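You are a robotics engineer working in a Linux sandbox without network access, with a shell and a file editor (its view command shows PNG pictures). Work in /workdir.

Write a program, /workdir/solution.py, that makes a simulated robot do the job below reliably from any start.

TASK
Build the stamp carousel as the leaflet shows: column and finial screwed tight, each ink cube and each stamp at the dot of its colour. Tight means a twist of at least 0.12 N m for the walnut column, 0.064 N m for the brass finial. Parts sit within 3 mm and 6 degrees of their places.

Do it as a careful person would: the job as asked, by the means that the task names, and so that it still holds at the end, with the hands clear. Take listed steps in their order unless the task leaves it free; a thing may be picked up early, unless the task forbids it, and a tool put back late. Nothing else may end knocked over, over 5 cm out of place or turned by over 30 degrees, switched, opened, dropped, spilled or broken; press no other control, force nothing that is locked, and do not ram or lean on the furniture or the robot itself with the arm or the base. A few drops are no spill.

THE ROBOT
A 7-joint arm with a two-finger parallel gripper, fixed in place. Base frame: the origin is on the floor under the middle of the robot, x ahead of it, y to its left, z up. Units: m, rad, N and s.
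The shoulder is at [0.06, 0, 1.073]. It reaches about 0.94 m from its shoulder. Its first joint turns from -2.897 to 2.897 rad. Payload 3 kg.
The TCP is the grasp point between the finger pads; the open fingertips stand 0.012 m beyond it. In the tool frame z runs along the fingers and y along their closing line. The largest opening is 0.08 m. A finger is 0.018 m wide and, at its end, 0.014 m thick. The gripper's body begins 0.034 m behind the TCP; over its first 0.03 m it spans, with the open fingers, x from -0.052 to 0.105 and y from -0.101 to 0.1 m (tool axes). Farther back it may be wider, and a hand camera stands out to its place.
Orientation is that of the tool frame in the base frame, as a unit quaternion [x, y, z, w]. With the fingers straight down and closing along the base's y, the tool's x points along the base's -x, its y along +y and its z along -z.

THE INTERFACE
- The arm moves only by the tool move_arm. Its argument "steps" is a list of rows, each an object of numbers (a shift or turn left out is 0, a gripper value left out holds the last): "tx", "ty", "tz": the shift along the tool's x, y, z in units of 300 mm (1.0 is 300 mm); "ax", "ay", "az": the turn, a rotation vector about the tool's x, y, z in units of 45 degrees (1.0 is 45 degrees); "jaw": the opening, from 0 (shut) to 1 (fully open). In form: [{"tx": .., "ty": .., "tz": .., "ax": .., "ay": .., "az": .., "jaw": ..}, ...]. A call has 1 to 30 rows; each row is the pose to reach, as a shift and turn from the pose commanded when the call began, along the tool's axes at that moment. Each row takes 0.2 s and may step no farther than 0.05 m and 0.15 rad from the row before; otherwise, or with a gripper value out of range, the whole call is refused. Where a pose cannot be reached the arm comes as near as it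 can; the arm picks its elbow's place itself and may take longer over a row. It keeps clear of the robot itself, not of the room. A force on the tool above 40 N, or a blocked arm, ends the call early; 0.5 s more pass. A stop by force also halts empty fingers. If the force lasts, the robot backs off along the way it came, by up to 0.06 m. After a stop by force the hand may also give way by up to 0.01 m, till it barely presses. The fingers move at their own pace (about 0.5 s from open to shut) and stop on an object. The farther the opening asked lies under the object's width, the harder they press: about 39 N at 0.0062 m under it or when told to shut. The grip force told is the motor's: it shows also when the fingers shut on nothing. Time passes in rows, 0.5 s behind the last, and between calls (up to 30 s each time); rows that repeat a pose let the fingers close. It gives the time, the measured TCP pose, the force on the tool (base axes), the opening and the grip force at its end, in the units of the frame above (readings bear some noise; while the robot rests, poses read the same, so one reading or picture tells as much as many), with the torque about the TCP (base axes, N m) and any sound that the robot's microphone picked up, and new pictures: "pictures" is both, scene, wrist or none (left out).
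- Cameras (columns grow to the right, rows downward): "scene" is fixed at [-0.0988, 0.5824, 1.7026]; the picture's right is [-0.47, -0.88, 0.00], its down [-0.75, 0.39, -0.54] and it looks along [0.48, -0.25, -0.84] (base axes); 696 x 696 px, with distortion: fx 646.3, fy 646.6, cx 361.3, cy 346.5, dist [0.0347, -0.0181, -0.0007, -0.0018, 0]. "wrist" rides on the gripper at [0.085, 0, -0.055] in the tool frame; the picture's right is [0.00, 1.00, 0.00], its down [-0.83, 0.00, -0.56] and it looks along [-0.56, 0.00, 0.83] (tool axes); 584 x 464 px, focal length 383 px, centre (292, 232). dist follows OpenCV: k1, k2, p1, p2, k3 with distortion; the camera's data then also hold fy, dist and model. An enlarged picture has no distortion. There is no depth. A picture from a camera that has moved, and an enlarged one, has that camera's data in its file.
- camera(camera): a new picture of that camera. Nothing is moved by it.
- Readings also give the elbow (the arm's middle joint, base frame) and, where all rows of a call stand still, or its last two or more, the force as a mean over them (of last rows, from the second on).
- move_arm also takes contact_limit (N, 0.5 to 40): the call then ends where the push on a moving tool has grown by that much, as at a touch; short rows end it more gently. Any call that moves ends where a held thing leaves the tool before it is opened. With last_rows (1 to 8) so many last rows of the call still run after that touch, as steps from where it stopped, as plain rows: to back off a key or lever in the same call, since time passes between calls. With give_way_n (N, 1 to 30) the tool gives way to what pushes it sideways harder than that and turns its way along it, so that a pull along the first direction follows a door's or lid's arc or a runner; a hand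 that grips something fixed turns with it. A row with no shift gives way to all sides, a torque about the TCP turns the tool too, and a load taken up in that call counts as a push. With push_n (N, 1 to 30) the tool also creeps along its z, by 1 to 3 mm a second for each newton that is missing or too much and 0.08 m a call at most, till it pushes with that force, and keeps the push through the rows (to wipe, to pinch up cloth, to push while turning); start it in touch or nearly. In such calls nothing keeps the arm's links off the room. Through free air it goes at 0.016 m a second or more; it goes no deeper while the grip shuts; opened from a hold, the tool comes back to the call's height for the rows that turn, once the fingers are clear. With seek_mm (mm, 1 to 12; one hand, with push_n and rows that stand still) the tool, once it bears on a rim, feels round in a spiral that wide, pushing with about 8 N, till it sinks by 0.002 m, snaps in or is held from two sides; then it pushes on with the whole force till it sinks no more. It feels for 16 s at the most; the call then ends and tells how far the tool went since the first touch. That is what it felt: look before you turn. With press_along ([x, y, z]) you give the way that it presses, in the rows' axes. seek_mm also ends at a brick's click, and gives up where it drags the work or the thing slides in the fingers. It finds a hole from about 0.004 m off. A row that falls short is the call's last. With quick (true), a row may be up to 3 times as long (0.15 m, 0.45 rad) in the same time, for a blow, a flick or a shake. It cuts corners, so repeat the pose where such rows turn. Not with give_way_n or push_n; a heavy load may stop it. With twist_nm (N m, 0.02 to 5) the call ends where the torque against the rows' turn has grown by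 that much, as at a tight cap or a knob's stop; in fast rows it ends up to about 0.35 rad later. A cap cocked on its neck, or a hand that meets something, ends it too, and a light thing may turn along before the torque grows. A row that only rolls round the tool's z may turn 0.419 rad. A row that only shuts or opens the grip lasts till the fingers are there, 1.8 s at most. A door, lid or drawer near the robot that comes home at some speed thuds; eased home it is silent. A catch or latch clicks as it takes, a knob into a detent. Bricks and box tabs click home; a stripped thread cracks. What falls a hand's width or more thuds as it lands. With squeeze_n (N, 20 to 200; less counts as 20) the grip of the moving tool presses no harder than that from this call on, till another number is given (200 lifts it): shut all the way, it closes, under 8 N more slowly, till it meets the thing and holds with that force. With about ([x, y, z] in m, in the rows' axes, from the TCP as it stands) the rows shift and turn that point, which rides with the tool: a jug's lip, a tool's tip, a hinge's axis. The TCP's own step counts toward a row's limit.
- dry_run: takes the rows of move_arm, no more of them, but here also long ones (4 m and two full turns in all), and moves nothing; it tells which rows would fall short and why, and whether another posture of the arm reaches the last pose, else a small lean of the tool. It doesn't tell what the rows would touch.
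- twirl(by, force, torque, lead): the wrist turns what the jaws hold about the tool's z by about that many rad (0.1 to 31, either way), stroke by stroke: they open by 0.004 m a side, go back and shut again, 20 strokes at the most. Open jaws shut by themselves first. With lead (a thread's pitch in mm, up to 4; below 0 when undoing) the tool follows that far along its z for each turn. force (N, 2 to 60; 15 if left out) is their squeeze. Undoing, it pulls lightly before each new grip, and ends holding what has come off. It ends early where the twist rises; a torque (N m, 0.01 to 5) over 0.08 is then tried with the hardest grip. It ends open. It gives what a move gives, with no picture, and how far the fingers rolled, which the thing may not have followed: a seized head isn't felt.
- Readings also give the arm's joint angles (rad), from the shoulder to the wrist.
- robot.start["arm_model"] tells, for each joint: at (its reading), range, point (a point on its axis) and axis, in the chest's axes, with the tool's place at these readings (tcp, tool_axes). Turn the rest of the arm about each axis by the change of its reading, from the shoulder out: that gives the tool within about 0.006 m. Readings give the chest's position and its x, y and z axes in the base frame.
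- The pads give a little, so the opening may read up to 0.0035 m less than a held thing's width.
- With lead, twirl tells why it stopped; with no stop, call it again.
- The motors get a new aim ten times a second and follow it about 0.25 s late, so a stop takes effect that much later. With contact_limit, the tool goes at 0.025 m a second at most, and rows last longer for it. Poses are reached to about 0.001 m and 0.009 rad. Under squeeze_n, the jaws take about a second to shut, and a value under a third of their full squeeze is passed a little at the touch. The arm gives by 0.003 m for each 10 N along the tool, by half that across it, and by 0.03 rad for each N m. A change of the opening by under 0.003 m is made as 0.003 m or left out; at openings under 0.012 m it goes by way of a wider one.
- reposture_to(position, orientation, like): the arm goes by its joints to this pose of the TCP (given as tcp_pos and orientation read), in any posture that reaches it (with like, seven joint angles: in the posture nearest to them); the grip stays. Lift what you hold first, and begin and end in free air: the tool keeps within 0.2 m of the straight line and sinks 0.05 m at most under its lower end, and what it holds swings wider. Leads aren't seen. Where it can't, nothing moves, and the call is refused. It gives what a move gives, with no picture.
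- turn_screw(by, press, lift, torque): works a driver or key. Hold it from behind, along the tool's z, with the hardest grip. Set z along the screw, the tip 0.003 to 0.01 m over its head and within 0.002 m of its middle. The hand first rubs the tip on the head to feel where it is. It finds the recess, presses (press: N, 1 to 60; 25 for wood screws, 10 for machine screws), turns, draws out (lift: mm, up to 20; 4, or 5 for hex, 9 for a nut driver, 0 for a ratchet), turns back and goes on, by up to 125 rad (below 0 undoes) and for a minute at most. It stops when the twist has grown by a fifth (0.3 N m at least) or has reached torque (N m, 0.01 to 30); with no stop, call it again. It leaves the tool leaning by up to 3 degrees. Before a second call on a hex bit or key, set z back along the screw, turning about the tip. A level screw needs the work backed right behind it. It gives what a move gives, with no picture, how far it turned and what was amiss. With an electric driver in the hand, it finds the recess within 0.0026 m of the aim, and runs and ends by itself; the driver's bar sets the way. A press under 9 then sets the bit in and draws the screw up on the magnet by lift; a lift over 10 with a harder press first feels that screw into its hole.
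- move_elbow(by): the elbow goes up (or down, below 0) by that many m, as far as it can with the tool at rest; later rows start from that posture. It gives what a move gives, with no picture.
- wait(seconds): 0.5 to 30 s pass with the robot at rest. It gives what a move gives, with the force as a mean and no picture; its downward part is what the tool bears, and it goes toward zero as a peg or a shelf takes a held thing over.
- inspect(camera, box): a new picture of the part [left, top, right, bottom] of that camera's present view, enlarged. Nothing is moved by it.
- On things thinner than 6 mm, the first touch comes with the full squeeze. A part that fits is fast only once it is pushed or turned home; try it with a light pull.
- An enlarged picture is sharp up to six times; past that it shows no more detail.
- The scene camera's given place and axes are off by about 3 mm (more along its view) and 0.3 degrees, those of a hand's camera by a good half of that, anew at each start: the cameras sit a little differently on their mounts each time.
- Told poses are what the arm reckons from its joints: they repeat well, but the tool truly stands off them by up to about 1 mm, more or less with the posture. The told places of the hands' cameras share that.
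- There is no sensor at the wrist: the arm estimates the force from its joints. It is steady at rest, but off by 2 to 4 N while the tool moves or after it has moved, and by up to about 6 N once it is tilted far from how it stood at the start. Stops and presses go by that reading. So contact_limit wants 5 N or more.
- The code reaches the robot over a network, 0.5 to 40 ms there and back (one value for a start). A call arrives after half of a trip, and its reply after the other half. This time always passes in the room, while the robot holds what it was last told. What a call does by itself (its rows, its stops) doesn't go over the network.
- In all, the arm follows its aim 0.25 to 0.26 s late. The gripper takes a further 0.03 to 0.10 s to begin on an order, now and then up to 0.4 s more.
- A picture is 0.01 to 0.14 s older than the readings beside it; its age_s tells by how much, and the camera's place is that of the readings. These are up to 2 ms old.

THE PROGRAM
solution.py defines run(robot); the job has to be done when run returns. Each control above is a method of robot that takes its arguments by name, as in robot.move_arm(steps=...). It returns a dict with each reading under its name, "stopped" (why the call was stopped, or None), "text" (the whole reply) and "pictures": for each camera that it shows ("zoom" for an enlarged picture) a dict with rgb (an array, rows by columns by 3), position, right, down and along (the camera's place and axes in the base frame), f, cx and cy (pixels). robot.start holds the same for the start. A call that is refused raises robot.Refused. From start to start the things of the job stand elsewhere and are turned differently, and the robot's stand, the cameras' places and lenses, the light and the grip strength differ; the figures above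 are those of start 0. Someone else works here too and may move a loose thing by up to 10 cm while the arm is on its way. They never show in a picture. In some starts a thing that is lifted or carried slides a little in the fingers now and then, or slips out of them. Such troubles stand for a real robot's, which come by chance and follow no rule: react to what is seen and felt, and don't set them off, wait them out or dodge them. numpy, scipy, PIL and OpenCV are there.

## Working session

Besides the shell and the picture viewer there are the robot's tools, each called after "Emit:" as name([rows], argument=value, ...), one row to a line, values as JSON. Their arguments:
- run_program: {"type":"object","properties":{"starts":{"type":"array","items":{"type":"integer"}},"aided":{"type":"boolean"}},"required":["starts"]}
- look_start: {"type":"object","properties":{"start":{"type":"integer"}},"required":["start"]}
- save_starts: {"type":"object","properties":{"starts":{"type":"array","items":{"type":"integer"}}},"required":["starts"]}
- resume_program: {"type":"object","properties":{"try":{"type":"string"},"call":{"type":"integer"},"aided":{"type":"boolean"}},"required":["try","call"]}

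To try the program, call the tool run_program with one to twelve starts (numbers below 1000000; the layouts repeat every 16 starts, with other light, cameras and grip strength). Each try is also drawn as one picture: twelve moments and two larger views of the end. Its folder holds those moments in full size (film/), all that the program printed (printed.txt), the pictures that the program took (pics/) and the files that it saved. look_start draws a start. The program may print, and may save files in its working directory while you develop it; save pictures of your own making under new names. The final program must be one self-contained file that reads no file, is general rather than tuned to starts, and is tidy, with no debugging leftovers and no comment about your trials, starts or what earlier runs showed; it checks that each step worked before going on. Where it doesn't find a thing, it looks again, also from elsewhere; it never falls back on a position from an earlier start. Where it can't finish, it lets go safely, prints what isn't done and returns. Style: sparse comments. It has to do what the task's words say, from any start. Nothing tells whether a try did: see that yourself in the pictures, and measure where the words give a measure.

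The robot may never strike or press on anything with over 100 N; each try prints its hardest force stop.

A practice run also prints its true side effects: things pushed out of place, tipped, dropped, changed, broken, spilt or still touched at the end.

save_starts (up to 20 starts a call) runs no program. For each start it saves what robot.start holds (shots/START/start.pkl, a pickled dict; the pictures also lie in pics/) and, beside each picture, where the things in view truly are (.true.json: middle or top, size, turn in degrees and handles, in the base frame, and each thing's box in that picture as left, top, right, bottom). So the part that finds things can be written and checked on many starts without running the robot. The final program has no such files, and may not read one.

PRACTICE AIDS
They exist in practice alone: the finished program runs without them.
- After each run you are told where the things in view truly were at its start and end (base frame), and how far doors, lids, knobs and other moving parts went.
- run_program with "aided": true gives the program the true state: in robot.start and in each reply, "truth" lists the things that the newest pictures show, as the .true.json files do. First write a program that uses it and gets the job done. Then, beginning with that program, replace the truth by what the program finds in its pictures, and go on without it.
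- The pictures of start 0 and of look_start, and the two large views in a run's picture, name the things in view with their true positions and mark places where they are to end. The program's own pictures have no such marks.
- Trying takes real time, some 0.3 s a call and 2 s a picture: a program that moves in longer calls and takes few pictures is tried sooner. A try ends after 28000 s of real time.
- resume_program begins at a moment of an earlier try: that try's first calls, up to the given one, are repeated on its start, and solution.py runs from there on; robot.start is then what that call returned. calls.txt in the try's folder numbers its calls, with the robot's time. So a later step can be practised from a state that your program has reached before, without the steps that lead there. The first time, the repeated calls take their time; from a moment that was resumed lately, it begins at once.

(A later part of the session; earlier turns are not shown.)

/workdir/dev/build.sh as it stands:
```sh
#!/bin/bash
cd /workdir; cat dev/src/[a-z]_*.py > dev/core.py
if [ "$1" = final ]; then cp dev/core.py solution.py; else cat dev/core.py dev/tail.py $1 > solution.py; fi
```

```bash
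cd /workdir && dev/build.sh && W=130 dev/lg 013_start9 | head -230
```

```text
 0 0.0 STEP survey
 10 9.7 see foot e0.60 c1.00 [171.5 510.2 765.7] t0.0 y0.3 ERR [1.5 -0.8 1.7] tt0
 11 9.7 see wheel e0.75 c1.00 [-160.3 472. 760.9] t0.0 y145.7 ERR [1.7 -1. 1.9] tt0
 11 9.7 see yellow stamp e0.66 c0.76 [505.2 483. 783.5] t0.0 y4.2 ERR [2.2 -1. 2.5] tt0
 11 9.7 see orange stamp e0.67 c0.81 [370. 383. 784.4] t0.0 y-5.6 ERR [2. -1. 3.4] tt0
 11 9.7 see pink stamp e0.70 c0.80 [481. 574.6 784.4] t0.0 y-1.7 ERR [1. -1.4 3.4] tt0
 11 9.7 see purple stamp e0.68 c0.79 [391.2 499.7 784.3] t0.0 y-1.2 ERR [1.2 -1.3 3.3] tt0
 11 9.7 see blue stamp e0.75 c0.87 [385.6 581.1 780.8] t0.0 y-0.8 ERR [0.6 0.1 -0.2] tt0
 11 9.7 see green stamp e0.67 c0.79 [438.7 373.9 784.3] t0.0 y3.0 ERR [1.7 -1.1 3.3] tt0
 11 9.7 see black cube e0.52 c0.81 [12.7 457.3 760.2] t0.0 y-13.9 ERR [1.7 -0.7 1.2] tt0
 11 9.7 see blue cube e0.73 c0.88 [23.3 628.4 762.2] t0.0 y54.0 ERR [1.3 -1.6 3.2] tt0
 11 9.7 see green cube e0.50 c0.82 [-9.5 387.4 760.8] t0.0 y23.2 ERR [1.5 -1.6 1.8] tt0
 11 9.7 see red cube e0.58 c0.85 [36.4 514. 762.1] t0.0 y98.1 ERR [1.4 -2. 3.1] tt0
 11 9.7 see walnut column e0.72 c0.57 [306.1 569.4 813.5] t0.0 y-4.7 ERR [1.1 -1.6 2.5] tt0
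 11 9.7 see brass finial e0.66 c0.60 [306.3 449.6 759.4] t0.0 y2.5 ERR [1.3 -1.4 0.4] tt0
 32 38.8 mount [0.7 1.8 1.9] [3.5 1.5 1.7] [170.2 511.2 764.3] t0.0 y0.1 ERR [0.2 0.2 0.3] tt0
 33 38.8 STEP install black cube
 39 48.1 see black cube e0.74 c0.11 [11.7 458.7 760.3] t0.0 y-13.7 ERR [0.7 0.7 1.3] tt0
 39 48.1 FIND black cube
 40 48.1 see black cube e0.75 c0.13 [12.3 458.5 761.4] t0.0 y76.2 ERR [1.3 0.5 2.4] tt0
 47 57.8 see black cube e0.53 c0.81 [11.5 458.2 758.9] t0.0 y76.2 ERR [0.5 0.2 -0.1] tt0
 53 67.9 see black cube e0.73 c0.03 [12. 458.7 760.8] t0.0 y76.4 ERR [1. 0.7 1.8] tt0
 53 67.9 FIND black cube
 54 67.9 see black cube e0.62 c0.09 [11.6 458.8 760.6] t180.0 y-104.7 ERR [0.6 0.8 1.6] tt0
 61 76.3 see black cube e0.52 c0.76 [11.3 458.4 758.6] t0.0 y76.1 ERR [0.3 0.4 -0.4] tt0
 67 86.4 see black cube e0.74 c0.03 [11.9 458.8 760.4] t0.0 y76.1 ERR [0.9 0.8 1.4] tt0
 67 86.4 FIND black cube
 68 86.4 see black cube e0.28 c0.02 [70.1 448.5 767. ] t89.6 y98.5 ERR [59.1 -9.5 8. ] tt0
 75 94.5 see black cube e0.50 c0.77 [11.3 458.4 759.1] t0.0 y76.2 ERR [0.3 0.4 0.1] tt0
 81 104.6 see black cube e0.75 c0.03 [11.6 458.5 760.6] t0.0 y76.1 ERR [0.6 0.5 1.6] tt0
 81 104.6 FIND black cube
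 82 104.6 see black cube e0.27 c0.12 [75. 453. 765.5] t96.6 y-173.5 ERR [64. -5. 6.5] tt0
 89 113.1 see black cube e0.51 c0.76 [11.1 458.2 758.4] t0.0 y76.3 ERR [0.1 0.2 -0.6] tt0
 95 121.8 see black cube e0.73 c0.04 [11.7 459. 760.2] t0.0 y76.1 ERR [0.7 1. 1.2] tt0
 95 121.8 FIND black cube
 96 121.8 see black cube e0.71 c0.07 [11.5 458.3 761.1] t0.0 y-13.1 ERR [0.5 0.3 2.1] tt0
 103 130.3 see black cube e0.51 c0.74 [10.9 458.4 758.6] t0.0 y-13.8 ERR [-0.1 0.4 -0.4] tt0
 109 140.4 see black cube e0.74 c0.04 [11.6 458.7 760.7] t0.0 y-13.8 ERR [0.6 0.7 1.7] tt0
 109 140.4 FIND black cube
 110 140.4 see black cube e0.62 c0.05 [10.8 457.7 762.2] t166.4 y-102.4 ERR [-0.2 -0.3 3.2] tt0
 117 148.0 see black cube e0.51 c0.75 [11.1 458.4 758.6] t0.0 y76.0 ERR [0.1 0.4 -0.4] tt0
 118 149.5 UNWIND [1.9 0.3 -1.1 1.8 0.1 1.4 -0.8]
 120 152.8 reposture_to [404.2 362.8 1079.4] F [-1.5, 1.6, 0.7] op 0.08 [] q [0.8 -0.1 -0. 2.2 -0. 1.1 -0.8]
 125 160.4 see black cube e0.74 c0.04 [11.6 458.6 760.8] t0.0 y76.4 ERR [0.6 0.6 1.8] tt0
 125 160.4 FIND black cube
 126 160.4 see black cube e0.28 c0.05 [75.3 452.9 765.1] t95.8 y-177.3 ERR [64.3 -5.1 6.1] tt0
 133 168.7 see black cube e0.52 c0.76 [11.5 458.6 758.6] t0.0 y75.9 ERR [0.5 0.6 -0.4] tt0
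 139 177.5 see black cube e0.75 c0.03 [11.8 458.7 760.6] t0.0 y76.2 ERR [0.8 0.7 1.6] tt0
 139 177.5 FIND black cube
 140 177.5 see black cube e0.70 c0.06 [11.5 458.7 760.4] t0.0 y76.0 ERR [0.5 0.7 1.4] tt0
 147 185.9 see black cube e0.51 c0.78 [10.9 458.4 759.6] t0.0 y-13.7 ERR [-0.1 0.4 0.6] tt0
 153 196.1 see black cube e0.72 c0.03 [11.7 458.6 760.6] t0.0 y-13.9 ERR [0.7 0.6 1.6] tt0
 153 196.1 FIND black cube
 154 196.1 see black cube e0.28 c0.04 [76.2 452.2 764.4] t95.7 y176.2 ERR [65.2 -5.8 5.4] tt0
 161 204.2 see black cube e0.53 c0.79 [11.2 458.2 759.7] t0.0 y76.0 ERR [0.2 0.2 0.7] tt0
 167 212.9 see black cube e0.74 c0.16 [11.5 458.7 760.3] t0.0 y76.1 ERR [0.5 0.7 1.3] tt0
 167 212.9 take black cube 14 pitch 0 lean 0
 175 221.9 opening 0.0313 28.6
 178 225.5 load black cube e0.72 d [0. 0.1 -0.7] rot [-0. 0. 0.] p [0. -0.5 20.2] [0.7 -0.3 1.3] tt0
 179 225.5 see foot e0.67 c0.50 [170.6 511.8 764.3] t0.0 y0.1 ERR [0.6 0.8 0.3] tt0
 185 231.9 move_arm [125.7 555.1 782.8] F [-2.4, -0.7, 1.0] op 0.0313 ['stopped in row 7: TOUCH'] q [1.8 0.6 -0.3 2.2 0.4 0.5 -0.4
 185 231.9 lowered to 0.8
 192 239.3 see foot e0.72 c1.00 [169.6 511.8 764.3] t0.0 y0.1 ERR [-0.4 0.8 0.3] tt0
 192 239.3 see black cube e0.65 c-0.01 [125.8 555.9 771.9] t0.0 y-0.1 ERR [-0.2 0.9 0.9] tt0
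 192 239.3 TROUBLE the black cube is not in its place
 203 250.6 see wheel e0.79 c0.99 [-161.7 472.8 759.9] t0.0 y145.7 ERR [0.3 -0.2 0.9] tt0
 203 250.6 see yellow stamp e0.62 c0.80 [504. 484. 783.2] t0.0 y1.3 ERR [1. 0. 2.2] tt0
 203 250.6 see orange stamp e0.72 c0.70 [369.1 384.7 781.6] t0.0 y5.3 ERR [1.1 0.7 0.6] tt0
 203 250.6 see pink stamp e0.74 c0.80 [480.1 576.8 781.2] t0.0 y-4.1 ERR [0.1 0.8 0.2] tt0
 203 250.6 see purple stamp e0.70 c0.82 [390.1 501.5 781.1] t0.0 y-2.2 ERR [0.1 0.5 0.1] tt0
 203 250.6 see blue stamp e0.74 c0.87 [384.6 583. 778.9] t0.0 y-4.8 ERR [-0.4 2. -2.1] tt0
 203 250.6 see green stamp e0.68 c0.74 [437.8 375.5 780.6] t0.0 y2.6 ERR [0.8 0.5 -0.4] tt0
 203 250.6 see black cube e0.54 c0.82 [125.2 558.5 765.7] t0.0 y0.6 ERR [-0.8 3.5 -5.3] tt0
 203 250.6 see blue cube e0.75 c0.79 [21.9 629.5 759.7] t0.0 y54.5 ERR [-0.1 -0.5 0.7] tt0
 203 250.6 see green cube e0.56 c0.70 [-11.5 389.1 759.1] t0.0 y23.7 ERR [-0.5 0.1 0.1] tt0
 203 250.6 see red cube e0.61 c0.87 [34.8 515.3 760.5] t0.0 y98.1 ERR [-0.2 -0.7 1.5] tt0
 203 250.6 see walnut column e0.76 c0.47 [304.9 571.3 811. ] t0.0 y-6.6 ERR [-0.1 0.3 0. ] tt0
 203 250.6 see brass finial e0.65 c0.40 [304.9 451.2 757. ] t0.0 y-0.7 ERR [-0.1 0.2 -2. ] tt0
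 208 258.7 see foot e0.73 c1.00 [169.9 511.5 764.3] t0.0 y0.1 ERR [-0.1 0.5 0.3] tt0
 208 258.7 see black cube e0.66 c0.00 [126.1 555.7 771.9] t0.0 y0.1 ERR [0.1 0.7 0.9] tt0
 208 258.7 FIND black cube
 209 258.7 see black cube e0.65 c0.11 [125.7 466.8 777.7] t180.0 y-178.0 ERR [-0.3 -88.2 6.7] tt0
 216 267.3 see black cube e0.53 c0.78 [126.2 553.7 773.3] t0.0 y0.5 ERR [0.2 -1.3 2.3] tt0
 217 269.6 UNWIND [1.9 0.3 -1.1 1.8 0.1 1.4 -0.8]
 219 272.8 reposture_to [405.1 361.9 1079.3] F [-3.0, -1.6, 0.6] op 0.08 [] q [0.9 -0.1 -0. 2.2 -0. 1.1 -0.8]
 224 278.8 see black cube e0.74 c0.01 [125.7 555.8 772.1] t0.0 y0.0 ERR [-0.3 0.8 1.1] tt0
 224 278.8 FIND black cube
 225 278.8 see black cube e0.00 c0.00 None
 232 287.5 see black cube e0.58 c0.81 [126.4 554.6 775.8] t3.5 y0.4 ERR [0.4 -0.4 4.8] tt0
 238 296.4 see black cube e0.74 c0.03 [126. 555.7 772.2] t0.0 y0.0 ERR [-0. 0.7 1.2] tt0
 238 296.4 FIND black cube
 239 296.4 see black cube e0.46 c0.08 [213.9 555. 772.5] t180.0 y-89.9 ERR [87.9 0. 1.5] tt0
 246 305.1 see black cube e0.53 c0.80 [126.4 553.5 773.9] t0.0 y1.1 ERR [0.4 -1.5 2.9] tt0
 252 314.0 see black cube e0.75 c0.02 [126.4 555.8 772.4] t0.0 y0.0 ERR [0.4 0.8 1.4] tt0
 252 314.0 FIND black cube
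 253 314.0 see black cube e0.66 c0.03 [126.1 466.6 777.7] t175.8 y-178.9 ERR [0.1 -88.4 6.7] tt0
 260 321.8 see black cube e0.50 c0.84 [126.6 552.5 775. ] t0.0 y0.4 ERR [0.6 -2.5 4. ] tt0
 266 331.4 see black cube e0.75 c0.00 [126. 555.9 772.2] t0.0 y0.0 ERR [-0. 0.9 1.2] tt0
 266 331.4 FIND black cube
 267 331.4 see black cube e0.70 c0.05 [125.9 466.4 777.7] t174.7 y-178.6 ERR [-0.1 -88.6 6.7] tt0
 274 339.7 see black cube e0.52 c0.83 [126.5 553.6 773.6] t0.0 y90.3 ERR [0.5 -1.4 2.6] tt0
 275 341.2 UNWIND [1.9 0.3 -1.1 1.9 0. 1.4 -0.8]
 277 344.3 reposture_to [403.3 363. 1080. ] F [-1.9, -0.6, -0.4] op 0.08 [] q [0.8 -0.2 -0. 2.2 -0. 1.1 -0.8]
 282 351.8 see black cube e0.76 c0.03 [125.9 555.8 771.9] t0.0 y90.1 ERR [-0.1 0.8 0.9] tt0
 282 351.8 FIND black cube
 283 351.8 see black cube e0.00 c0.00 None
 290 360.0 see black cube e0.52 c0.86 [126.3 553.9 773.6] t0.0 y90.6 ERR [0.3 -1.1 2.6] tt0
 296 368.9 see black cube e0.74 c-0.00 [125.8 555.9 771.9] t0.0 y90.0 ERR [-0.2 0.9 0.9] tt0
 296 368.9 FIND black cube
 297 368.9 see black cube e0.00 c0.00 None
 304 377.9 see black cube e0.52 c0.79 [127. 554. 776.8] t0.0 y0.4 ERR [1. -1. 5.8] tt0
 310 386.8 see black cube e0.75 c0.01 [126. 555.9 772.1] t0.0 y0.1 ERR [-0. 0.9 1.1] tt0
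 310 386.8 FIND black cube
 311 386.8 see black cube e0.00 c0.00 None
 318 396.1 see black cube e0.49 c0.84 [126.3 554. 773.5] t0.0 y0.9 ERR [0.3 -1. 2.5] tt0
 324 404.2 see black cube e0.75 c0.03 [126. 555.7 772.3] t0.0 y0.1 ERR [-0. 0.7 1.3] tt0
 324 404.2 FIND black cube
 325 404.2 see black cube e0.00 c0.00 None
 332 412.9 see black cube e0.51 c0.83 [126.4 554.1 773.8] t0.0 y90.1 ERR [0.4 -0.9 2.8] tt0
 338 421.0 see black cube e0.76 c0.02 [125.7 555.9 771.7] t0.0 y90.1 ERR [-0.3 0.9 0.7] tt0
 338 421.0 FIND black cube
 339 421.0 see black cube e0.67 c0.09 [126. 466.8 777.7] t175.0 y-178.3 ERR [0. -88.2 6.7] tt0
 346 430.6 see black cube e0.51 c0.81 [126.4 553.9 773.2] t0.0 y90.7 ERR [0.4 -1.1 2.2] tt0
 347 432.1 UNWIND [1.8 0.3 -1. 1.8 0. 1.4 -0.8]
 349 435.9 reposture_to [404.6 362.6 1079. ] F [-0.9, -1.3, 0.4] op 0.08 [] q [0.9 -0.1 -0. 2.2 -0. 1.1 -0.8]
 354 443.3 see black cube e0.71 c0.00 [125.9 555.8 772.7] t0.0 y90.1 ERR [-0.1 0.8 1.7] tt0
 354 443.3 FIND black cube
 355 443.3 see black cube e0.00 c0.00 None
 362 451.4 see black cube e0.57 c0.85 [125.7 554.9 771.9] t0.0 y90.0 ERR [-0.3 -0.1 0.9] tt0
 368 460.1 see black cube e0.75 c0.02 [125.9 555.7 772.3] t0.0 y90.0 ERR [-0.1 0.7 1.3] tt0
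 368 460.1 FIND black cube
 369 460.1 see black cube e0.00 c0.00 None
 376 468.7 see black cube e0.54 c0.81 [126.8 554.2 776.4] t0.0 y0.3 ERR [0.8 -0.8 5.4] tt0
 382 477.6 see black cube e0.75 c0.01 [126. 555.9 772.2] t0.0 y-0.0 ERR [-0. 0.9 1.2] tt0
 382 477.6 FIND black cube
 383 477.6 see black cube e0.00 c0.00 None
 390 485.9 see black cube e0.49 c0.78 [127. 552.6 775.2] t0.0 y0.7 ERR [1. -2.4 4.2] tt0
 390 485.9 TROUBLE the black cube cannot be taken
 400 496.5 see wheel e0.77 c1.00 [-161.7 472.9 759.8] t0.0 y145.8 ERR [0.3 -0.1 0.8] tt0
 400 496.5 see yellow stamp e0.60 c0.87 [503. 481.5 787.6] t0.0 y-3.4 ERR [0. -2.5 6.6] tt0
 400 496.5 see orange stamp e0.70 c0.83 [369.1 384.4 781.9] t0.0 y6.3 ERR [1.1 0.4 0.9] tt0
 400 496.5 see pink stamp e0.75 c0.77 [480.1 576.4 781.2] t0.0 y-3.4 ERR [0.1 0.4 0.2] tt0
 400 496.5 see purple stamp e0.68 c0.83 [390. 501.2 781.3] t0.0 y-2.2 ERR [0. 0.2 0.3] tt0
 400 496.5 see blue stamp e0.75 c0.72 [384.5 583.1 778. ] t0.0 y-5.2 ERR [-0.5 2.1 -3. ] tt0
 400 496.5 see green stamp e0.66 c0.74 [437.8 375.2 781.1] t0.0 y-0.8 ERR [0.8 0.2 0.1] tt0
 400 496.5 see black cube e0.57 c0.79 [126.1 555.3 771.5] t0.0 y-0.1 ERR [0.1 0.3 0.5] tt0
 400 496.5 see blue cube e0.75 c0.82 [22. 629.6 759.8] t0.0 y54.3 ERR [0. -0.4 0.8] tt0
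 400 496.5 see green cube e0.56 c0.91 [-11.4 389.2 759. ] t0.0 y23.6 ERR [-0.4 0.2 0. ] tt0
 400 496.5 see red cube e0.60 c0.84 [34.9 515.6 760.4] t0.0 y98.1 ERR [-0.1 -0.4 1.4] tt0
 400 496.5 see walnut column e0.75 c0.55 [304.9 570.9 811.1] t0.0 y-2.9 ERR [-0.1 -0.1 0.1] tt0
 400 496.5 see brass finial e0.66 c0.60 [305. 451. 757.3] t0.0 y-0.7 ERR [-0. -0. -1.7] tt0
 405 505.3 see foot e0.75 c1.00 [169.8 511.7 764.3] t0.0 y0.1 ERR [-0.2 0.7 0.3] tt0
 405 505.3 see black cube e0.67 c0.00 [125.8 556. 771.7] t0.0 y0.1 ERR [-0.2 1. 0.7] tt0
 405 505.3 FIND black cube
 406 505.3 see black cube e0.72 c0.10 [125.1 466.9 777.7] t180.0 y-179.1 ERR [-0.9 -88.1 6.7] tt0
 413 515.2 see black cube e0.55 c0.85 [126.3 553.1 773.8] t0.0 y90.3 ERR [0.3 -1.9 2.8] tt0
 419 524.1 see black cube e0.75 c0.01 [126. 556.1 772.2] t0.0 y90.0 ERR [-0. 1.1 1.2] tt0
 419 524.1 FIND black cube
 420 524.1 see black cube e0.71 c0.07 [125.9 466.7 777.5] t174.8 y-178.5 ERR [-0.1 -88.3 6.5] tt0
 427 533.3 see black cube e0.56 c0.75 [126.4 554.6 776.1] t4.9 y89.5 ERR [0.4 -0.4 5.1] tt0
 428 534.9 UNWIND [1.8 0.3 -1. 1.8 0. 1.4 -0.8]
 430 538.7 reposture_to [405.1 361.4 1079.3] F [-2.3, 1.5, -0.6] op 0.08 [] q [0.8 -0.1 -0. 2.2 0. 1.1 -0.8]
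 435 544.9 see black cube e0.75 c0.00 [126.1 555.8 772.1] t0.0 y90.1 ERR [0.1 0.8 1.1] tt0
 435 544.9 FIND black cube
 436 544.9 see black cube e0.00 c0.00 None
 443 554.2 see black cube e0.54 c0.80 [126.3 554.4 772.6] t0.0 y0.2 ERR [0.3 -0.6 1.6] tt0
 449 563.0 see black cube e0.71 c0.03 [126. 555.7 772.8] t0.0 y0.1 ERR [-0. 0.7 1.8] tt0
 449 563.0 FIND black cube
 450 563.0 see black cube e0.00 c0.00 None
 457 571.4 see black cube e0.47 c0.82 [126.9 551.9 776. ] t0.0 y1.3 ERR [0.9 -3.1 5. ] tt0
 463 580.0 see black cube e0.75 c0.02 [126.1 555.8 772.3] t0.0 y0.1 ERR [0.1 0.8 1.3] tt0
 463 580.0 FIND black cube
 464 580.0 see black cube e0.00 c0.00 None
 471 588.5 see black cube e0.50 c0.80 [126.8 551.6 776.3] t0.0 y90.5 ERR [0.8 -3.4 5.3] tt0
 477 597.6 see black cube e0.70 c0.01 [125.9 555.5 772.8] t0.0 y90.0 ERR [-0.1 0.5 1.8] tt0
 477 597.6 FIND black cube
 478 597.6 see black cube e0.57 c0.14 [125.4 466.6 776.8] t180.0 y-179.8 ERR [-0.6 -88.4 5.8] tt0
 485 605.5 see black cube e0.51 c0.85 [126. 553.5 773.6] t0.0 y0.6 ERR [-0. -1.5 2.6] tt0
 491 613.6 see black cube e0.75 c-0.01 [125.9 555.7 772.1] t0.0 y0.1 ERR [-0.1 0.7 1.1] tt0
 491 613.6 FIND black cube
 492 613.6 see black cube e0.65 c0.07 [126. 466.6 777.7] t175.4 y-178.3 ERR [0. -88.4 6.7] tt0
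 499 623.7 see black cube e0.52 c0.84 [125.9 554.2 772.8] t0.0 y90.2 ERR [-0.1 -0.8 1.8] tt0
 500 625.9 UNWIND [1.8 0.3 -1.1 1.8 0. 1.4 -0.8]
 502 629.1 reposture_to [405.5 361.7 1079.7] F [-0.7, -0.1, 0.2] op 0.08 [] q [0.8 -0.1 0. 2.2 0. 1.1 -0.8]
 507 635.2 see black cube e0.75 c0.01 [126. 555.8 772.2] t0.0 y90.1 ERR [-0. 0.8 1.2] tt0
 507 635.2 FIND black cube
 508 635.2 see black cube e0.00 c0.00 None
 515 643.6 see black cube e0.54 c0.79 [126.6 553.6 773.3] t0.0 y0.1 ERR [0.6 -1.4 2.3] tt0
 521 652.2 see black cube e0.76 c0.04 [125.9 556.1 772.1] t0.0 y0.1 ERR [-0.1 1.1 1.1] tt0
 521 652.2 FIND black cube
 522 652.2 see black cube e0.00 c0.00 None
 529 660.7 see black cube e0.53 c0.83 [126.3 554.2 773.1] t0.0 y0.0 ERR [0.3 -0.8 2.1] tt0
 535 670.2 see black cube e0.76 c0.01 [125.8 555.8 772.2] t0.0 y0.1 ERR [-0.2 0.8 1.2] tt0
 535 670.2 FIND black cube
 536 670.2 see black cube e0.00 c0.00 None
 543 678.0 see black cube e0.54 c0.80 [126. 553.8 772.8] t0.0 y0.5 ERR [-0. -1.2 1.8] tt0
 549 687.4 see black cube e0.75 c0.01 [125.8 555.7 772.2] t0.0 y0.1 ERR [-0.2 0.7 1.2] tt0
 549 687.4 FIND black cube
 550 687.4 see black cube e0.65 c0.12 [125.6 466.4 777.7] t175.3 y-180.0 ERR [-0.4 -88.6 6.7] tt0
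 557 695.6 see black cube e0.53 c0.78 [127.3 553.4 777.6] t0.0 y0.1 ERR [1.3 -1.6 6.6] tt0
 558 697.1 UNWIND [1.8 0.3 -1. 1.9 0. 1.4 -0.8]
 560 700.1 reposture_to [404.2 362.7 1079.3] F [-1.7, 0.4, -1.2] op 0.08 [] q [0.8 -0.1 -0. 2.2 -0. 1.1 -0.8]
 565 707.6 see black cube e0.76 c0.01 [126. 555.9 771.9] t0.0 y0.1 ERR [0. 0.9 0.9] tt0
 565 707.6 FIND black cube
 566 707.6 see black cube e0.00 c0.00 None
 573 716.0 see black cube e0.49 c0.82 [127.1 551.5 776.7] t0.0 y0.5 ERR [1.1 -3.5 5.7] tt0
 579 724.6 see black cube e0.76 c0.01 [126.2 556. 772.1] t0.0 y0.0 ERR [0.2 1. 1.1] tt0
 579 724.6 FIND black cube
 580 724.6 see black cube e0.20 c0.02 [156.3 522.8 778.4] t169.4 y-92.8 ERR [30.3 -32.2 7.4] tt0
 587 733.2 see black cube e0.50 c0.84 [126.4 553. 774.8] t0.0 y0.0 ERR [0.4 -2. 3.8] tt0
 587 733.2 TROUBLE the black cube cannot be taken
 597 743.7 see wheel e0.78 c1.00 [-161.5 472.9 760.1] t0.0 y145.7 ERR [0.5 -0.1 1.1] tt0
 597 743.7 see yellow stamp e0.60 c0.85 [503. 481.3 788.1] t0.0 y-6.9 ERR [0. -2.7 7.1] tt0
 597 743.7 see orange stamp e0.68 c0.83 [369. 384.3 782.1] t0.0 y4.1 ERR [1. 0.3 1.1] tt0
 597 743.7 see pink stamp e0.75 c0.85 [480.2 576.2 781.4] t0.0 y-3.0 ERR [0.2 0.2 0.4] tt0
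 597 743.7 see purple stamp e0.70 c0.81 [390.1 501. 781.4] t0.0 y-3.1 ERR [0.1 -0. 0.4] tt0
 597 743.7 see blue stamp e0.74 c0.84 [384.5 583.3 778. ] t0.0 y-5.5 ERR [-0.5 2.3 -3. ] tt0
 597 743.7 see green stamp e0.68 c0.77 [437.7 375. 781.3] t0.0 y-0.5 ERR [0.7 0. 0.3] tt0
 597 743.7 see black cube e0.54 c0.81 [126.5 553.8 773.5] t0.0 y0.4 ERR [0.5 -1.2 2.5] tt0
 597 743.7 see blue cube e0.75 c0.94 [22. 629.5 760. ] t0.0 y54.3 ERR [0. -0.5 1. ] tt0
 597 743.7 see green cube e0.56 c0.72 [-11.3 389. 759.2] t0.0 y23.3 ERR [-0.3 -0. 0.2] tt0
 597 743.7 see red cube e0.60 c0.85 [34.9 515.5 760.5] t0.0 y98.1 ERR [-0.1 -0.5 1.5] tt0
 597 743.7 see walnut column e0.75 c0.43 [305. 570.8 811.4] t0.0 y-3.2 ERR [0. -0.2 0.4] tt0
 597 743.7 see brass finial e0.65 c0.54 [304.9 450.9 757.3] t0.0 y-9.5 ERR [-0.1 -0.1 -1.7] tt0
 602 752.6 see foot e0.75 c1.00 [169.6 511.5 764.3] t0.0 y0.1 ERR [-0.4 0.5 0.3] tt0
 602 752.6 see black cube e0.65 c-0.00 [125.9 555.7 771.9] t0.0 y0.0 ERR [-0.1 0.7 0.9] tt0
 602 752.6 FIND black cube
 603 752.6 see black cube e0.00 c0.00 None
 610 760.5 see black cube e0.50 c0.82 [126.9 552.3 776.1] t0.0 y1.0 ERR [0.9 -2.7 5.1] tt0
 616 769.4 see black cube e0.76 c0.02 [125.9 555.9 772.2] t0.0 y0.1 ERR [-0.1 0.9 1.2] tt0
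```

```bash
cd /workdir && G='STEP|TROUBLE|load|lowered|home\?|caught|take|twirl' W=135 dev/lg 013_start9 900 | head -150
```

```text
 980 1212.4 TROUBLE the black cube cannot be taken
1165 1441.3 TROUBLE the black cube cannot be taken
1168 1445.7 STEP install blue cube
1180 1459.3 take blue cube 14 pitch 0 lean 0
1191 1474.0 load blue cube e0.74 d [-0. 0. -0.4] rot [0. -0. 0.] p [0.1 0.1 21. ] [-0.3 -0. 1.3] tt1
1198 1479.8 lowered to 5.2
1200 1480.5 load blue cube e0.74 d [-0. 0. 0.2] rot [0. 0. -0.] p [0. 0.1 21.1] [0.6 -0.2 1.4] tt1
1206 1485.6 lowered to 5.5
1208 1486.3 load blue cube e0.75 d [-0.1 -0. -0.4] rot [0. -0. -0.] p [-0. 0.1 20.8] [0.1 0.1 0.7] tt0
1214 1491.8 lowered to 0.6
1221 1499.2 home? True blue cube [0.1 0.4 -0.6]
1221 1499.2 STEP install green cube
1228 1509.2 take green cube 14 pitch 0 lean 0
1235 1518.5 load green cube e0.78 d [-0.1 -0.3 -0.5] rot [0. 0. -0.1] p [-0.4 -0.3 20.6] [0.6 0.6 0.7] tt0
1242 1524.9 lowered to 0.4
1249 1532.3 home? True green cube [-0.4 0.4 -0.9]
1249 1532.3 STEP install red cube
1255 1539.0 take red cube 14 pitch 0 lean 0
1266 1550.4 load red cube e0.76 d [-0. -0.1 -1.1] rot [-0. -0. 0.] p [0.2 -0.5 20. ] [0.8 -0.2 1.4] tt0
1272 1555.6 lowered to 5.9
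1274 1556.3 load red cube e0.74 d [0. 0.1 0.1] rot [-0. -0. 0.1] p [0.2 -0.5 20.2] [0.5 0.6 0.8] tt0
1280 1561.3 lowered to 6.1
1282 1562.0 load red cube e0.72 d [-0. -0. 0.1] rot [-0. -0. 0.1] p [0.2 -0.5 20.3] [0.6 -0. 1.5] tt1
1288 1567.0 lowered to 6.2
1290 1567.8 load red cube e0.72 d [-0. -0. -0.3] rot [-0. -0. 0.] p [0.2 -0.5 20. ] [0.5 -0.1 1.4] tt0
1296 1573.4 lowered to 0.6
1303 1580.9 home? True red cube [-0.2 -1. -0.4]
1303 1580.9 STEP install walnut column
1309 1586.9 take walnut column 104 pitch 0 lean 0
1316 1596.1 load walnut column e0.79 d [-0.1 -0.4 -0.6] rot [0.1 -0. 0. ] p [-0.1 -0.6 110.6] [0.5 0.6 1.1] tt0
1323 1602.4 lowered to 0.5
1326 1608.3 caught True
1332 1646.8 twirl [168.8 511.2 868. ] F [-1.5, -0.8, -0.8] op 0.0418 ['fingers rolled: 10.001', 'strokes: 4'] q [1.4 0.3 -0. 2.3 0. 0.6
1342 1688.8 twirl [169.4 511.5 864.9] F [-2.7, -1.1, -2.0] op 0.0418 ['fingers rolled: 10.001', 'strokes: 4'] q [1.2 0.3 0.1 2.3 -0.1 0
1352 1716.4 twirl [170.1 511.2 864. ] F [-0.6, -0.2, -2.0] op 0.0418 ['fingers rolled: 2.723', 'strokes: 3', 'stopped: the twist at the
1361 1736.5 twirl [169.7 510.9 865.2] F [-1.7, -0.7, -1.8] op 0.0418 ['fingers rolled: 0.017', 'strokes: 2', 'stopped: the twist at the
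1368 1743.9 home? True walnut column [-0.2 0.1 -0.3]
1368 1743.9 STEP install wheel
1374 1751.7 take wheel 13 pitch 0 lean 0
1385 1765.8 TROUBLE the wheel is not as expected in the fingers
1388 1770.3 load wheel e0.41 d [-0.4 -0. 1.1] rot [0.3 4.1 1.8] p [-1.3 0. 20.8] [-0.2 0.4 -0.2] tt0
1390 1773.5 lowered to -1.2
1408 1800.4 take wheel 13 pitch 0 lean 0
1420 1814.2 load wheel e0.66 d [0. -0.7 0.3] rot [-0. 0.1 0. ] p [0.2 0.1 20.6] [0.1 0.7 1.4] tt0
1428 1822.1 lowered to 21.3
1430 1823.0 load wheel e0.77 d [-0. -0.5 -0.4] rot [-0. 0.1 0.5] p [0.2 -0.4 20.2] [0.2 0.7 1.6] tt0
1436 1828.2 lowered to 30.6
1438 1828.8 load wheel e0.74 d [0. 0. -0.4] rot [-0.2 0.2 0.3] p [0.2 -0.3 19.9] [0.2 0.7 1.3] tt1
1441 1832.7 lowered to 21.9
1443 1833.6 load wheel e0.75 d [-0. 0.1 0.2] rot [-0.1 0.2 -0. ] p [0.2 -0.3 20. ] [0.9 -0.2 1.1] tt0
1449 1839.7 lowered to 21.8
1451 1840.6 load wheel e0.74 d [0.1 -0.1 0.5] rot [-0.1 0.2 0.1] p [0.2 -0.4 20.5] [1. 0.3 1. ] tt0
1457 1845.8 lowered to 29.8
1459 1846.5 load wheel e0.77 d [0.6 0.2 -0.5] rot [-0.5 2.8 0.6] p [0.9 -0.2 20. ] [0.8 0.7 0.6] tt3
1462 1851.0 lowered to 21.4
1464 1851.9 load wheel e0.76 d [0. 0. 0.1] rot [-0. 0.2 0.2] p [0.9 -0.2 20.1] [0.6 0.9 1.2] tt0
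1468 1855.7 lowered to 30.3
1470 1856.4 load wheel e0.75 d [0.1 0. 0.1] rot [-0.1 0.2 0.1] p [1. -0.1 20.2] [0.4 0.7 1.2] tt1
1476 1862.6 lowered to 21.2
1478 1863.5 load wheel e0.75 d [0. -0.1 -0.3] rot [-0.1 0.3 0.2] p [1. -0.3 19.9] [0.4 0.3 1.4] tt1
1484 1869.7 lowered to 21.3
1486 1870.5 load wheel e0.76 d [0. 0. -0.1] rot [0. -0. 0.] p [1. -0.3 19.9] [0.5 0.2 1.2] tt0
1492 1875.8 lowered to 30.3
1494 1876.5 load wheel e0.76 d [0. 0.2 -0.2] rot [-0. 0.3 0.3] p [1. -0.1 19.6] [0.3 1. 1.3] tt1
1497 1882.4 lowered to 1.1
1504 1890.4 home? True wheel [0.5 0.5 0.2]
1504 1890.4 STEP install brass finial
1512 1898.4 take brass finial 8 pitch 0 lean 0
1523 1911.2 load brass finial e0.90 d [-0. -0.3 -0.3] rot [-0. 0. -0.] p [0.2 -0.4 14.4] [0.2 0.2 1.3] tt0
1529 1916.7 lowered to 0.8
1532 1922.6 caught True
1542 1971.5 twirl [170.6 511. 903.6] F [-2.5, -1.7, -0.1] op 0.0391 ['fingers rolled: 10.001', 'strokes: 5'] q [0.6 0.3 0.7 2.3 -0.3 0.
1551 2017.0 twirl [170.4 511.1 902.2] F [-1.5, 0.3, -0.9] op 0.04 ['fingers rolled: 10.001', 'strokes: 5'] q [0.6 0.3 0.8 2.3 -0.3 0.6 
1559 2061.8 twirl [170.3 511. 899.5] F [-1.8, -1.0, -0.5] op 0.0406 ['fingers rolled: 10.001', 'strokes: 5'] q [0.6 0.3 0.8 2.3 -0.3 0.
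1568 2095.6 twirl [170.2 510.8 898.6] F [-2.4, 0.6, 0.0] op 0.0397 ['fingers rolled: 5.341', 'strokes: 4', 'stopped: the twist at the w
1577 2115.8 twirl [170.4 511. 898.2] F [-3.2, -0.1, -0.5] op 0.0403 ['fingers rolled: 0.035', 'strokes: 2', 'stopped: the twist at the 
1584 2122.8 home? True brass finial [-0.7 0.2 0.5]
1584 2122.8 STEP install yellow stamp
1596 2135.7 take yellow stamp 53 pitch 0 lean 0
1607 2150.6 load yellow stamp e0.79 d [0.1 0.4 0.8] rot [-0.3 0.1 -0. ] p [-0.5 0.7 60.8] [0.1 0.2 0.7] tt1
1619 2162.2 lowered to 0.4
1626 2169.6 home? True yellow stamp [1.5 -0.5 -0.4]
1626 2169.6 STEP install orange stamp
1633 2180.0 take orange stamp 53 pitch 0 lean 0
1644 2192.7 load orange stamp e0.80 d [-0.1 -0.6 0.2] rot [0.2 -0. 0. ] p [0.1 -0. 60.6] [0.4 0.5 1.2] tt0
1656 2204.2 lowered to -0.0
1663 2211.4 home? True orange stamp [0.9 0.3 -1.4]
1663 2211.4 STEP install pink stamp
1669 2218.0 take pink stamp 53 pitch 0 lean 0
1680 2232.4 load pink stamp e0.78 d [-0.1 -0.6 0.2] rot [0.2 -0. -0. ] p [0.1 -0.9 60.3] [0.3 0.5 2.1] tt0
1692 2244.1 lowered to 0.3
1699 2251.4 home? True pink stamp [0.1 0.1 -1.4]
1699 2251.4 STEP install purple stamp
1705 2258.8 take purple stamp 53 pitch 0 lean 0
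1717 2273.8 load purple stamp e0.81 d [-0.1 -0. -0.5] rot [0.1 -0. 0. ] p [1.1 -0.8 60.2] [0.5 -0.1 1.5] tt1
1729 2285.6 lowered to 0.3
1736 2293.0 home? True purple stamp [-0. -0.8 -0.7]
1736 2293.0 STEP install blue stamp
1742 2301.9 take blue stamp 53 pitch 0 lean 0
1753 2317.3 load blue stamp e0.81 d [-0.1 0.9 0.1] rot [-0.4 -0. 0. ] p [0.1 1. 60.2] [0.6 0.1 1.2] tt1
1761 2326.3 lowered to -1.0
1768 2333.7 home? True blue stamp [0.6 0.9 -0.4]
1768 2333.7 STEP install green stamp
1774 2340.8 take green stamp 53 pitch 0 lean 0
1787 2358.3 load green stamp e0.78 d [0. 0.1 0.4] rot [-0.1 0. -0. ] p [0.4 0.8 60.2] [0.3 -0.2 1.1] tt1
1799 2369.9 lowered to -0.1
1806 2377.1 home? True green stamp [0.8 1.2 -1.3]
1806 2377.1 STEP confirm yellow stamp orange stamp pink stamp purple stamp blue stamp green stamp
1811 2382.6 home? True yellow stamp [1.1 -0.4 -2.1]
1811 2382.6 home? False orange stamp [0.8 -0.1 -2.5]
1811 2382.6 home? False pink stamp [0.1 -1.2 -2.8]
1811 2382.6 home? False purple stamp [-0. -0.9 -2.4]
1811 2382.6 home? False blue stamp [0.5 0.9 -2.5]
1811 2382.6 home? True green stamp [0.9 1.2 -2. ]
1811 2382.6 STEP install orange stamp
1816 2390.0 home? True orange stamp [0.8 0.2 -1.1]
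1816 2390.0 STEP install pink stamp
1820 2394.8 home? True pink stamp [-0.6 -0.6 -0.7]
1820 2394.8 STEP install purple stamp
1824 2399.5 home? True purple stamp [-0.7 -1. -1. ]
1824 2399.5 STEP install blue stamp
1828 2404.3 home? True blue stamp [-0.2 0.4 -0.4]
1828 2404.3 STEP confirm yellow stamp orange stamp pink stamp purple stamp blue stamp green stamp
1835 2414.2 home? True yellow stamp [1.3 -0.3 -0.6]
1835 2414.2 home? True orange stamp [0.6 0.2 -1. ]
1835 2414.2 home? True pink stamp [-0.5 -0.8 -1.6]
1835 2414.2 home? True purple stamp [-0.2 -1.1 -2. ]
1835 2414.2 home? True blue stamp [-0. 0.6 -1.1]
1835 2414.2 home? True green stamp [1. 0.9 -0.8]
1835 2414.2 STEP sweep [0]
```

```bash
cd /workdir && G='STEP|TROUBLE|load|lowered|take|put_aside|UNWIND|MAKE' W=118 dev/lg 013_start2 | awk '{ $2=""; print }' | sed -e 's/rot \[[^]]*\]//' | head -150
```

```text
0  STEP survey
33  STEP install black cube
95  take black cube 14 pitch 0 lean 0
106  load black cube e0.81 d [-0. 0.2 0.8]  p [0.3 -0.4 21.1] [0.2 0.7 0. ] tt0
113  lowered to -0.9
120  TROUBLE the black cube is not in its place
150  MAKE_ROOM black cube
156  take red cube 14 pitch 0 lean 0
164  put_aside 0
166  load red cube e0.71 d [-0. -0.1 -0.7]  p [-0.1 -0.2 20.9] [-0. -0.3 0.2] tt0
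168  lowered to 0.7
170  MAKE_ROOM black cube
170  TROUBLE the hand cannot get at the black cube
275  UNWIND [2.2 -0. -1. 2. -0.1 1.4 -0.4]
329  TROUBLE the black cube cannot be taken
421  UNWIND [2.2 -0. -1.1 2.1 -0.2 1.4 -0.3]
510  TROUBLE the black cube cannot be taken
545  UNWIND [2.3 -0. -1.1 2. -0.1 1.4 -0.4]
697  TROUBLE the black cube cannot be taken
705  UNWIND [2.2 -0. -1. 2. -0.1 1.4 -0.3]
805  UNWIND [2.2 -0. -1. 2. -0.1 1.4 -0.4]
895  TROUBLE the black cube cannot be taken
898  STEP install blue cube
904  take blue cube 14 pitch 0 lean 0
911  load blue cube e0.65 d [-0. -0. -0.9]  p [-0.2 -0.1 19.9] [-0.2 -0.6 0.4] tt1
915  lowered to 5.2
917  load blue cube e0.69 d [0. 0.1 0.3]  p [-0.2 0. 20.1] [-0.1 -0.8 0.8] tt1
923  lowered to 6.0
925  load blue cube e0.72 d [-0. -0.1 -0.3]  p [-0.2 -0.1 19.9] [0.5 -0.6 0.2] tt0
931  lowered to 6.0
933  load blue cube e0.72 d [-0. 0.1 0.7]  p [-0.2 0. 20.5] [0.6 -0.3 0.5] tt1
939  lowered to 4.6
941  load blue cube e0.73 d [-0. -0. -0.1]  p [-0.2 -0. 20.5] [0.6 -0.2 -0.4] tt1
947  lowered to 5.3
949  load blue cube e0.73 d [-0. -0.1 -0.3]  p [-0.2 -0.1 20.2] [0.5 -0.6 0.6] tt0
955  lowered to 5.9
957  load blue cube e0.75 d [-0. 0.1 0.3]  p [-0.3 -0. 20.5] [0.6 -0.8 -0.1] tt1
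963  lowered to 5.9
965  load blue cube e0.75 d [-0. -0. -0.1]  p [-0.3 -0. 20.4] [0.1 -0.4 -0. ] tt1
971  lowered to 5.4
973  load blue cube e0.73 d [-0. 0.1 -0.1]  p [-0.3 0. 20.3] [0.5 -0.5 -0.2] tt0
979  lowered to -0.0
986  STEP install green cube
992  take green cube 14 pitch 0 lean 0
1003  load green cube e0.77 d [-0. 0.1 -0.1]  p [0.3 -0.2 21. ] [1.2 -0.3 -0.1] tt0
1010  lowered to -0.3
1017  STEP install red cube
1023  take red cube 14 pitch 0 lean 0
1034  load red cube e0.80 d [-0. 0. 0.2]  p [0.2 -0.6 20.9] [0.8 0.6 0. ] tt0
1041  lowered to 0.0
1048  STEP install walnut column
1054  take walnut column 104 pitch 0 lean 0
1065  load walnut column e0.75 d [0.1 0. 0.1]  p [-0.2 -0.2 110.2] [0.3 -0.1 0.6] tt0
1072  lowered to -0.2
1121  STEP install wheel
1127  take wheel 13 pitch 0 lean 0
1138  load wheel e0.70 d [0.1 0.2 0.9]  p [-0.2 -0.3 20.1] [0.4 -0.3 0.1] tt0
1146  lowered to 0.1
1182  TROUBLE the foot is nowhere to be seen
1226  take wheel 13 pitch 0 lean 0
1233  load wheel e0.69 d [-0.1 -0.6 -0.3]  p [-0.5 -0.6 19.6] [0.6 -0.4 0.6] tt0
1234  TROUBLE the foot is not where it was
1234  put_aside 0
1237  TROUBLE the wheel is not as expected in the fingers
1237  put_aside 1
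1237  TROUBLE there is no place to put the wheel
1266  take wheel 13 pitch 0 lean 0
1278  load wheel e0.70 d [0.1 -0.2 0.1]  p [-0.7 -0.2 20.3] [0.6 -0.1 0.4] tt0
1286  lowered to 0.3
1356  STEP install brass finial
1362  take brass finial 8 pitch 0 lean 0
1375  load brass finial e0.89 d [-0.1 -0.1 -0.4]  p [-1. -0.5 15.5] [0.6 -0.2 0.4] tt0
1379  lowered to 0.2
1434  STEP install yellow stamp
1440  take yellow stamp 53 pitch 0 lean 0
1448  load yellow stamp e0.76 d [0.1 -0.1 2.5]  p [0.3 -0.2 62.4] [-0.2 -0.4 -0.2] tt0
1457  lowered to 0.1
1464  STEP install orange stamp
1471  take orange stamp 53 pitch 0 lean 0
1480  load orange stamp e0.77 d [0. 0.5 0.5]  p [-0. 0.5 60.3] [0.3 0.4 0.1] tt1
1492  lowered to 0.6
1499  TROUBLE the orange stamp is not in its place
1520  take orange stamp 53 pitch 0 lean 0
1533  load orange stamp e0.78 d [-1. 0.9 0.6]  p [-1. 1. 60.9] [-0.1 0.5 0.3] tt2
1543  lowered to 0.5
1550  TROUBLE the orange stamp is not in its place
1571  take orange stamp 7 pitch 48 lean 48
1582  put_aside 1
1586  load orange stamp e0.85 d [2.2 0.1 -0.7]  p [7.9 -0.2 13.1] [-0.2 -0.4 2. ] tt94
1588  lowered to 2.0
1596  take orange stamp 53 pitch -60 lean 35
1604  put_aside 0
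1605  TROUBLE the orange stamp slipped out of the fingers
1621  take orange stamp 53 pitch -60 lean 35
1629  put_aside 0
1632  TROUBLE the orange stamp slipped out of the fingers
1649  take orange stamp 53 pitch 0 lean 0
1660  load orange stamp e0.80 d [-0.1 0.2 0.6]  p [-0.2 -0.2 60.9] [-0. 0.5 0.7] tt0
1672  lowered to 0.3
1679  TROUBLE the orange stamp is not in its place
1700  take orange stamp 53 pitch 0 lean 0
1717  load orange stamp e0.67 d [-0.1 0.6 0.4]  p [-0. 1.1 60. ] [-0.6 -0.6 0.8] tt2
1729  lowered to 0.3
1736  TROUBLE the orange stamp is not in its place
1739  STEP install pink stamp
1745  take pink stamp 53 pitch 4 lean 4
1753  put_aside 0
1757  load pink stamp e0.73 d [-0. 0. -0.6]  p [3.9 -0.1 61.3] [-0.2 -0. 0.6] tt1
1759  lowered to 1.5
1767  take pink stamp 53 pitch 0 lean 0
1779  load pink stamp e0.72 d [-0. -0.2 0.2]  p [-0.4 -0. 59.9] [0.1 -0.1 0.5] tt0
1780  TROUBLE the wheel is not where it was
1780  put_aside 0
1784  load pink stamp e0.78 d [0.1 0.3 0.3]  p [-0.3 0.2 60.2] [0.6 0.5 0.7] tt0
1786  lowered to 1.0
1812  take pink stamp 53 pitch 0 lean 0
1824  load pink stamp e0.68 d [-0. -0.2 0.4]  p [-0.6 0.3 60.9] [0.2 0. 0.4] tt1
1835  lowered to -0.1
1842  STEP install purple stamp
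1848  take purple stamp 53 pitch 0 lean 0
1860  load purple stamp e0.80 d [-0. 0.2 -0.2]  p [0.3 0.3 60.8] [0.1 0.3 1. ] tt1
1872  lowered to 0.6
1879  STEP install blue stamp
1891  take blue stamp 53 pitch 0 lean 0
1900  load blue stamp e0.76 d [-0.1 0.5 -0.3]  p [-0.1 0.8 59.5] [-0. -0.6 0.6] tt1
1912  lowered to 0.3
1919  STEP install green stamp
1931  take green stamp 53 pitch 0 lean 0
1944  load green stamp e0.77 d [0. 0.3 3. ]  p [0.6 -0.5 63.5] [-0.4 0.3 0.8] tt0
1954  lowered to 0.2
1961  STEP sweep [0]
```

```bash
cd /workdir/dev && python3 rp.py 013_start9 3 0209_SEARCHFAIL 0192_REMFAIL 0039_REMFAIL
```

```text
(no output)
```

View /workdir/dev/t.jpg

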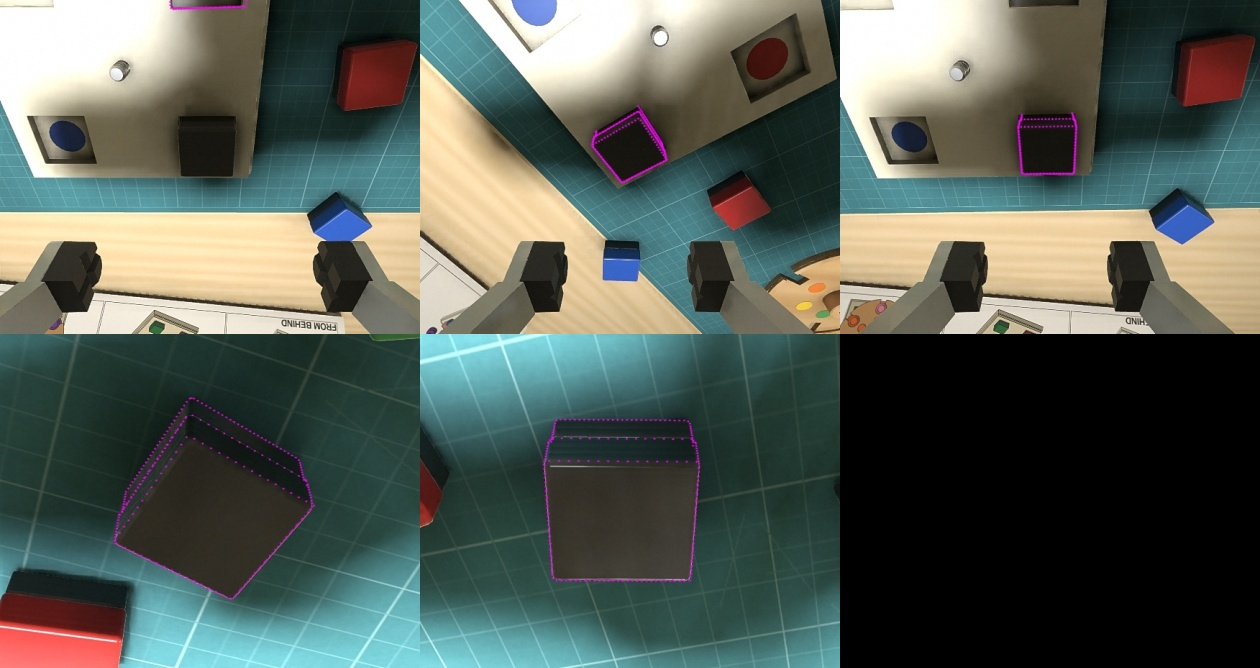

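```bash
cd /workdir && for r in "1499 1499" "1550 1550" "1679 1679" "1780 1780" "1448 1449" "1872 1879"; do W=150 dev/lg 013_start2 $r; done; cd dev; python3 rp.py 013_start2 3 1780_REMFAIL 1499_rem_wheel 1499_rem_orange 1945_rem
```

```text
1499 2051.9 see wheel e0.58 c1.00 [277. 546.8 871.9] t0.0 y89.7 ERR [-0. 0.8 -0.1] tt2
1499 2051.9 see orange stamp e0.58 c0.71 [328.5 517.3 851.9] t0.0 y34.6 ERR [-0.5 0.3 -0.1] tt2
1499 2051.9 home? False orange stamp [-0.6 0.5 -3.5]
1499 2051.9 TROUBLE the orange stamp is not in its place
1550 2126.2 see wheel e0.58 c1.00 [276.8 546.4 871.9] t0.0 y89.9 ERR [-0.2 0.4 -0.1] tt2
1550 2126.2 see orange stamp e0.59 c0.69 [328.3 516.2 851.7] t0.0 y104.7 ERR [-0.7 0.2 -0.3] tt2
1550 2126.2 home? False orange stamp [-0.3 -0.3 -3.7]
1550 2126.2 TROUBLE the orange stamp is not in its place
1679 2319.7 see wheel e0.59 c1.00 [276.7 546.8 871.9] t0.0 y90.1 ERR [-0.3 0.8 -0.1] tt2
1679 2319.7 see orange stamp e0.60 c0.65 [328.1 516.1 851.8] t0.0 y53.3 ERR [0.1 0.1 -0.2] tt2
1679 2319.7 home? False orange stamp [-0.2 -1. -3.6]
1679 2319.7 TROUBLE the orange stamp is not in its place
1780 2450.4 see wheel e0.44 c0.20 [277.2 547.2 871.9] t0.0 y90.4 ERR [0.2 1.2 -1.1] tt2
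1780 2450.4 TROUBLE the wheel is not where it was
1780 2450.4 put_aside 0
1448 1992.9 load yellow stamp e0.76 d [0.1 -0.1 2.5] rot [-0. 0.1 -0. ] p [0.3 -0.2 62.4] [-0.2 -0.4 -0.2] tt0
1449 1992.9 see wheel e0.65 c0.20 [277.1 546.7 871.9] t0.0 y90.6 ERR [1.1 0.7 -0.1] tt0
1872 2556.5 lowered to 0.6
1879 2564.2 see wheel e0.67 c0.94 [276.8 546.5 871.9] t0.0 y90.0 ERR [0.8 0.5 -0.1] tt0
1879 2564.2 see purple stamp e0.72 c0.56 [225.6 517.5 854.5] t0.0 y-74.9 ERR [0.6 -0.5 1.5] tt0
1879 2564.2 home? True purple stamp [-1.2 -0.6 -0.9]
1879 2564.2 STEP install blue stamp
```

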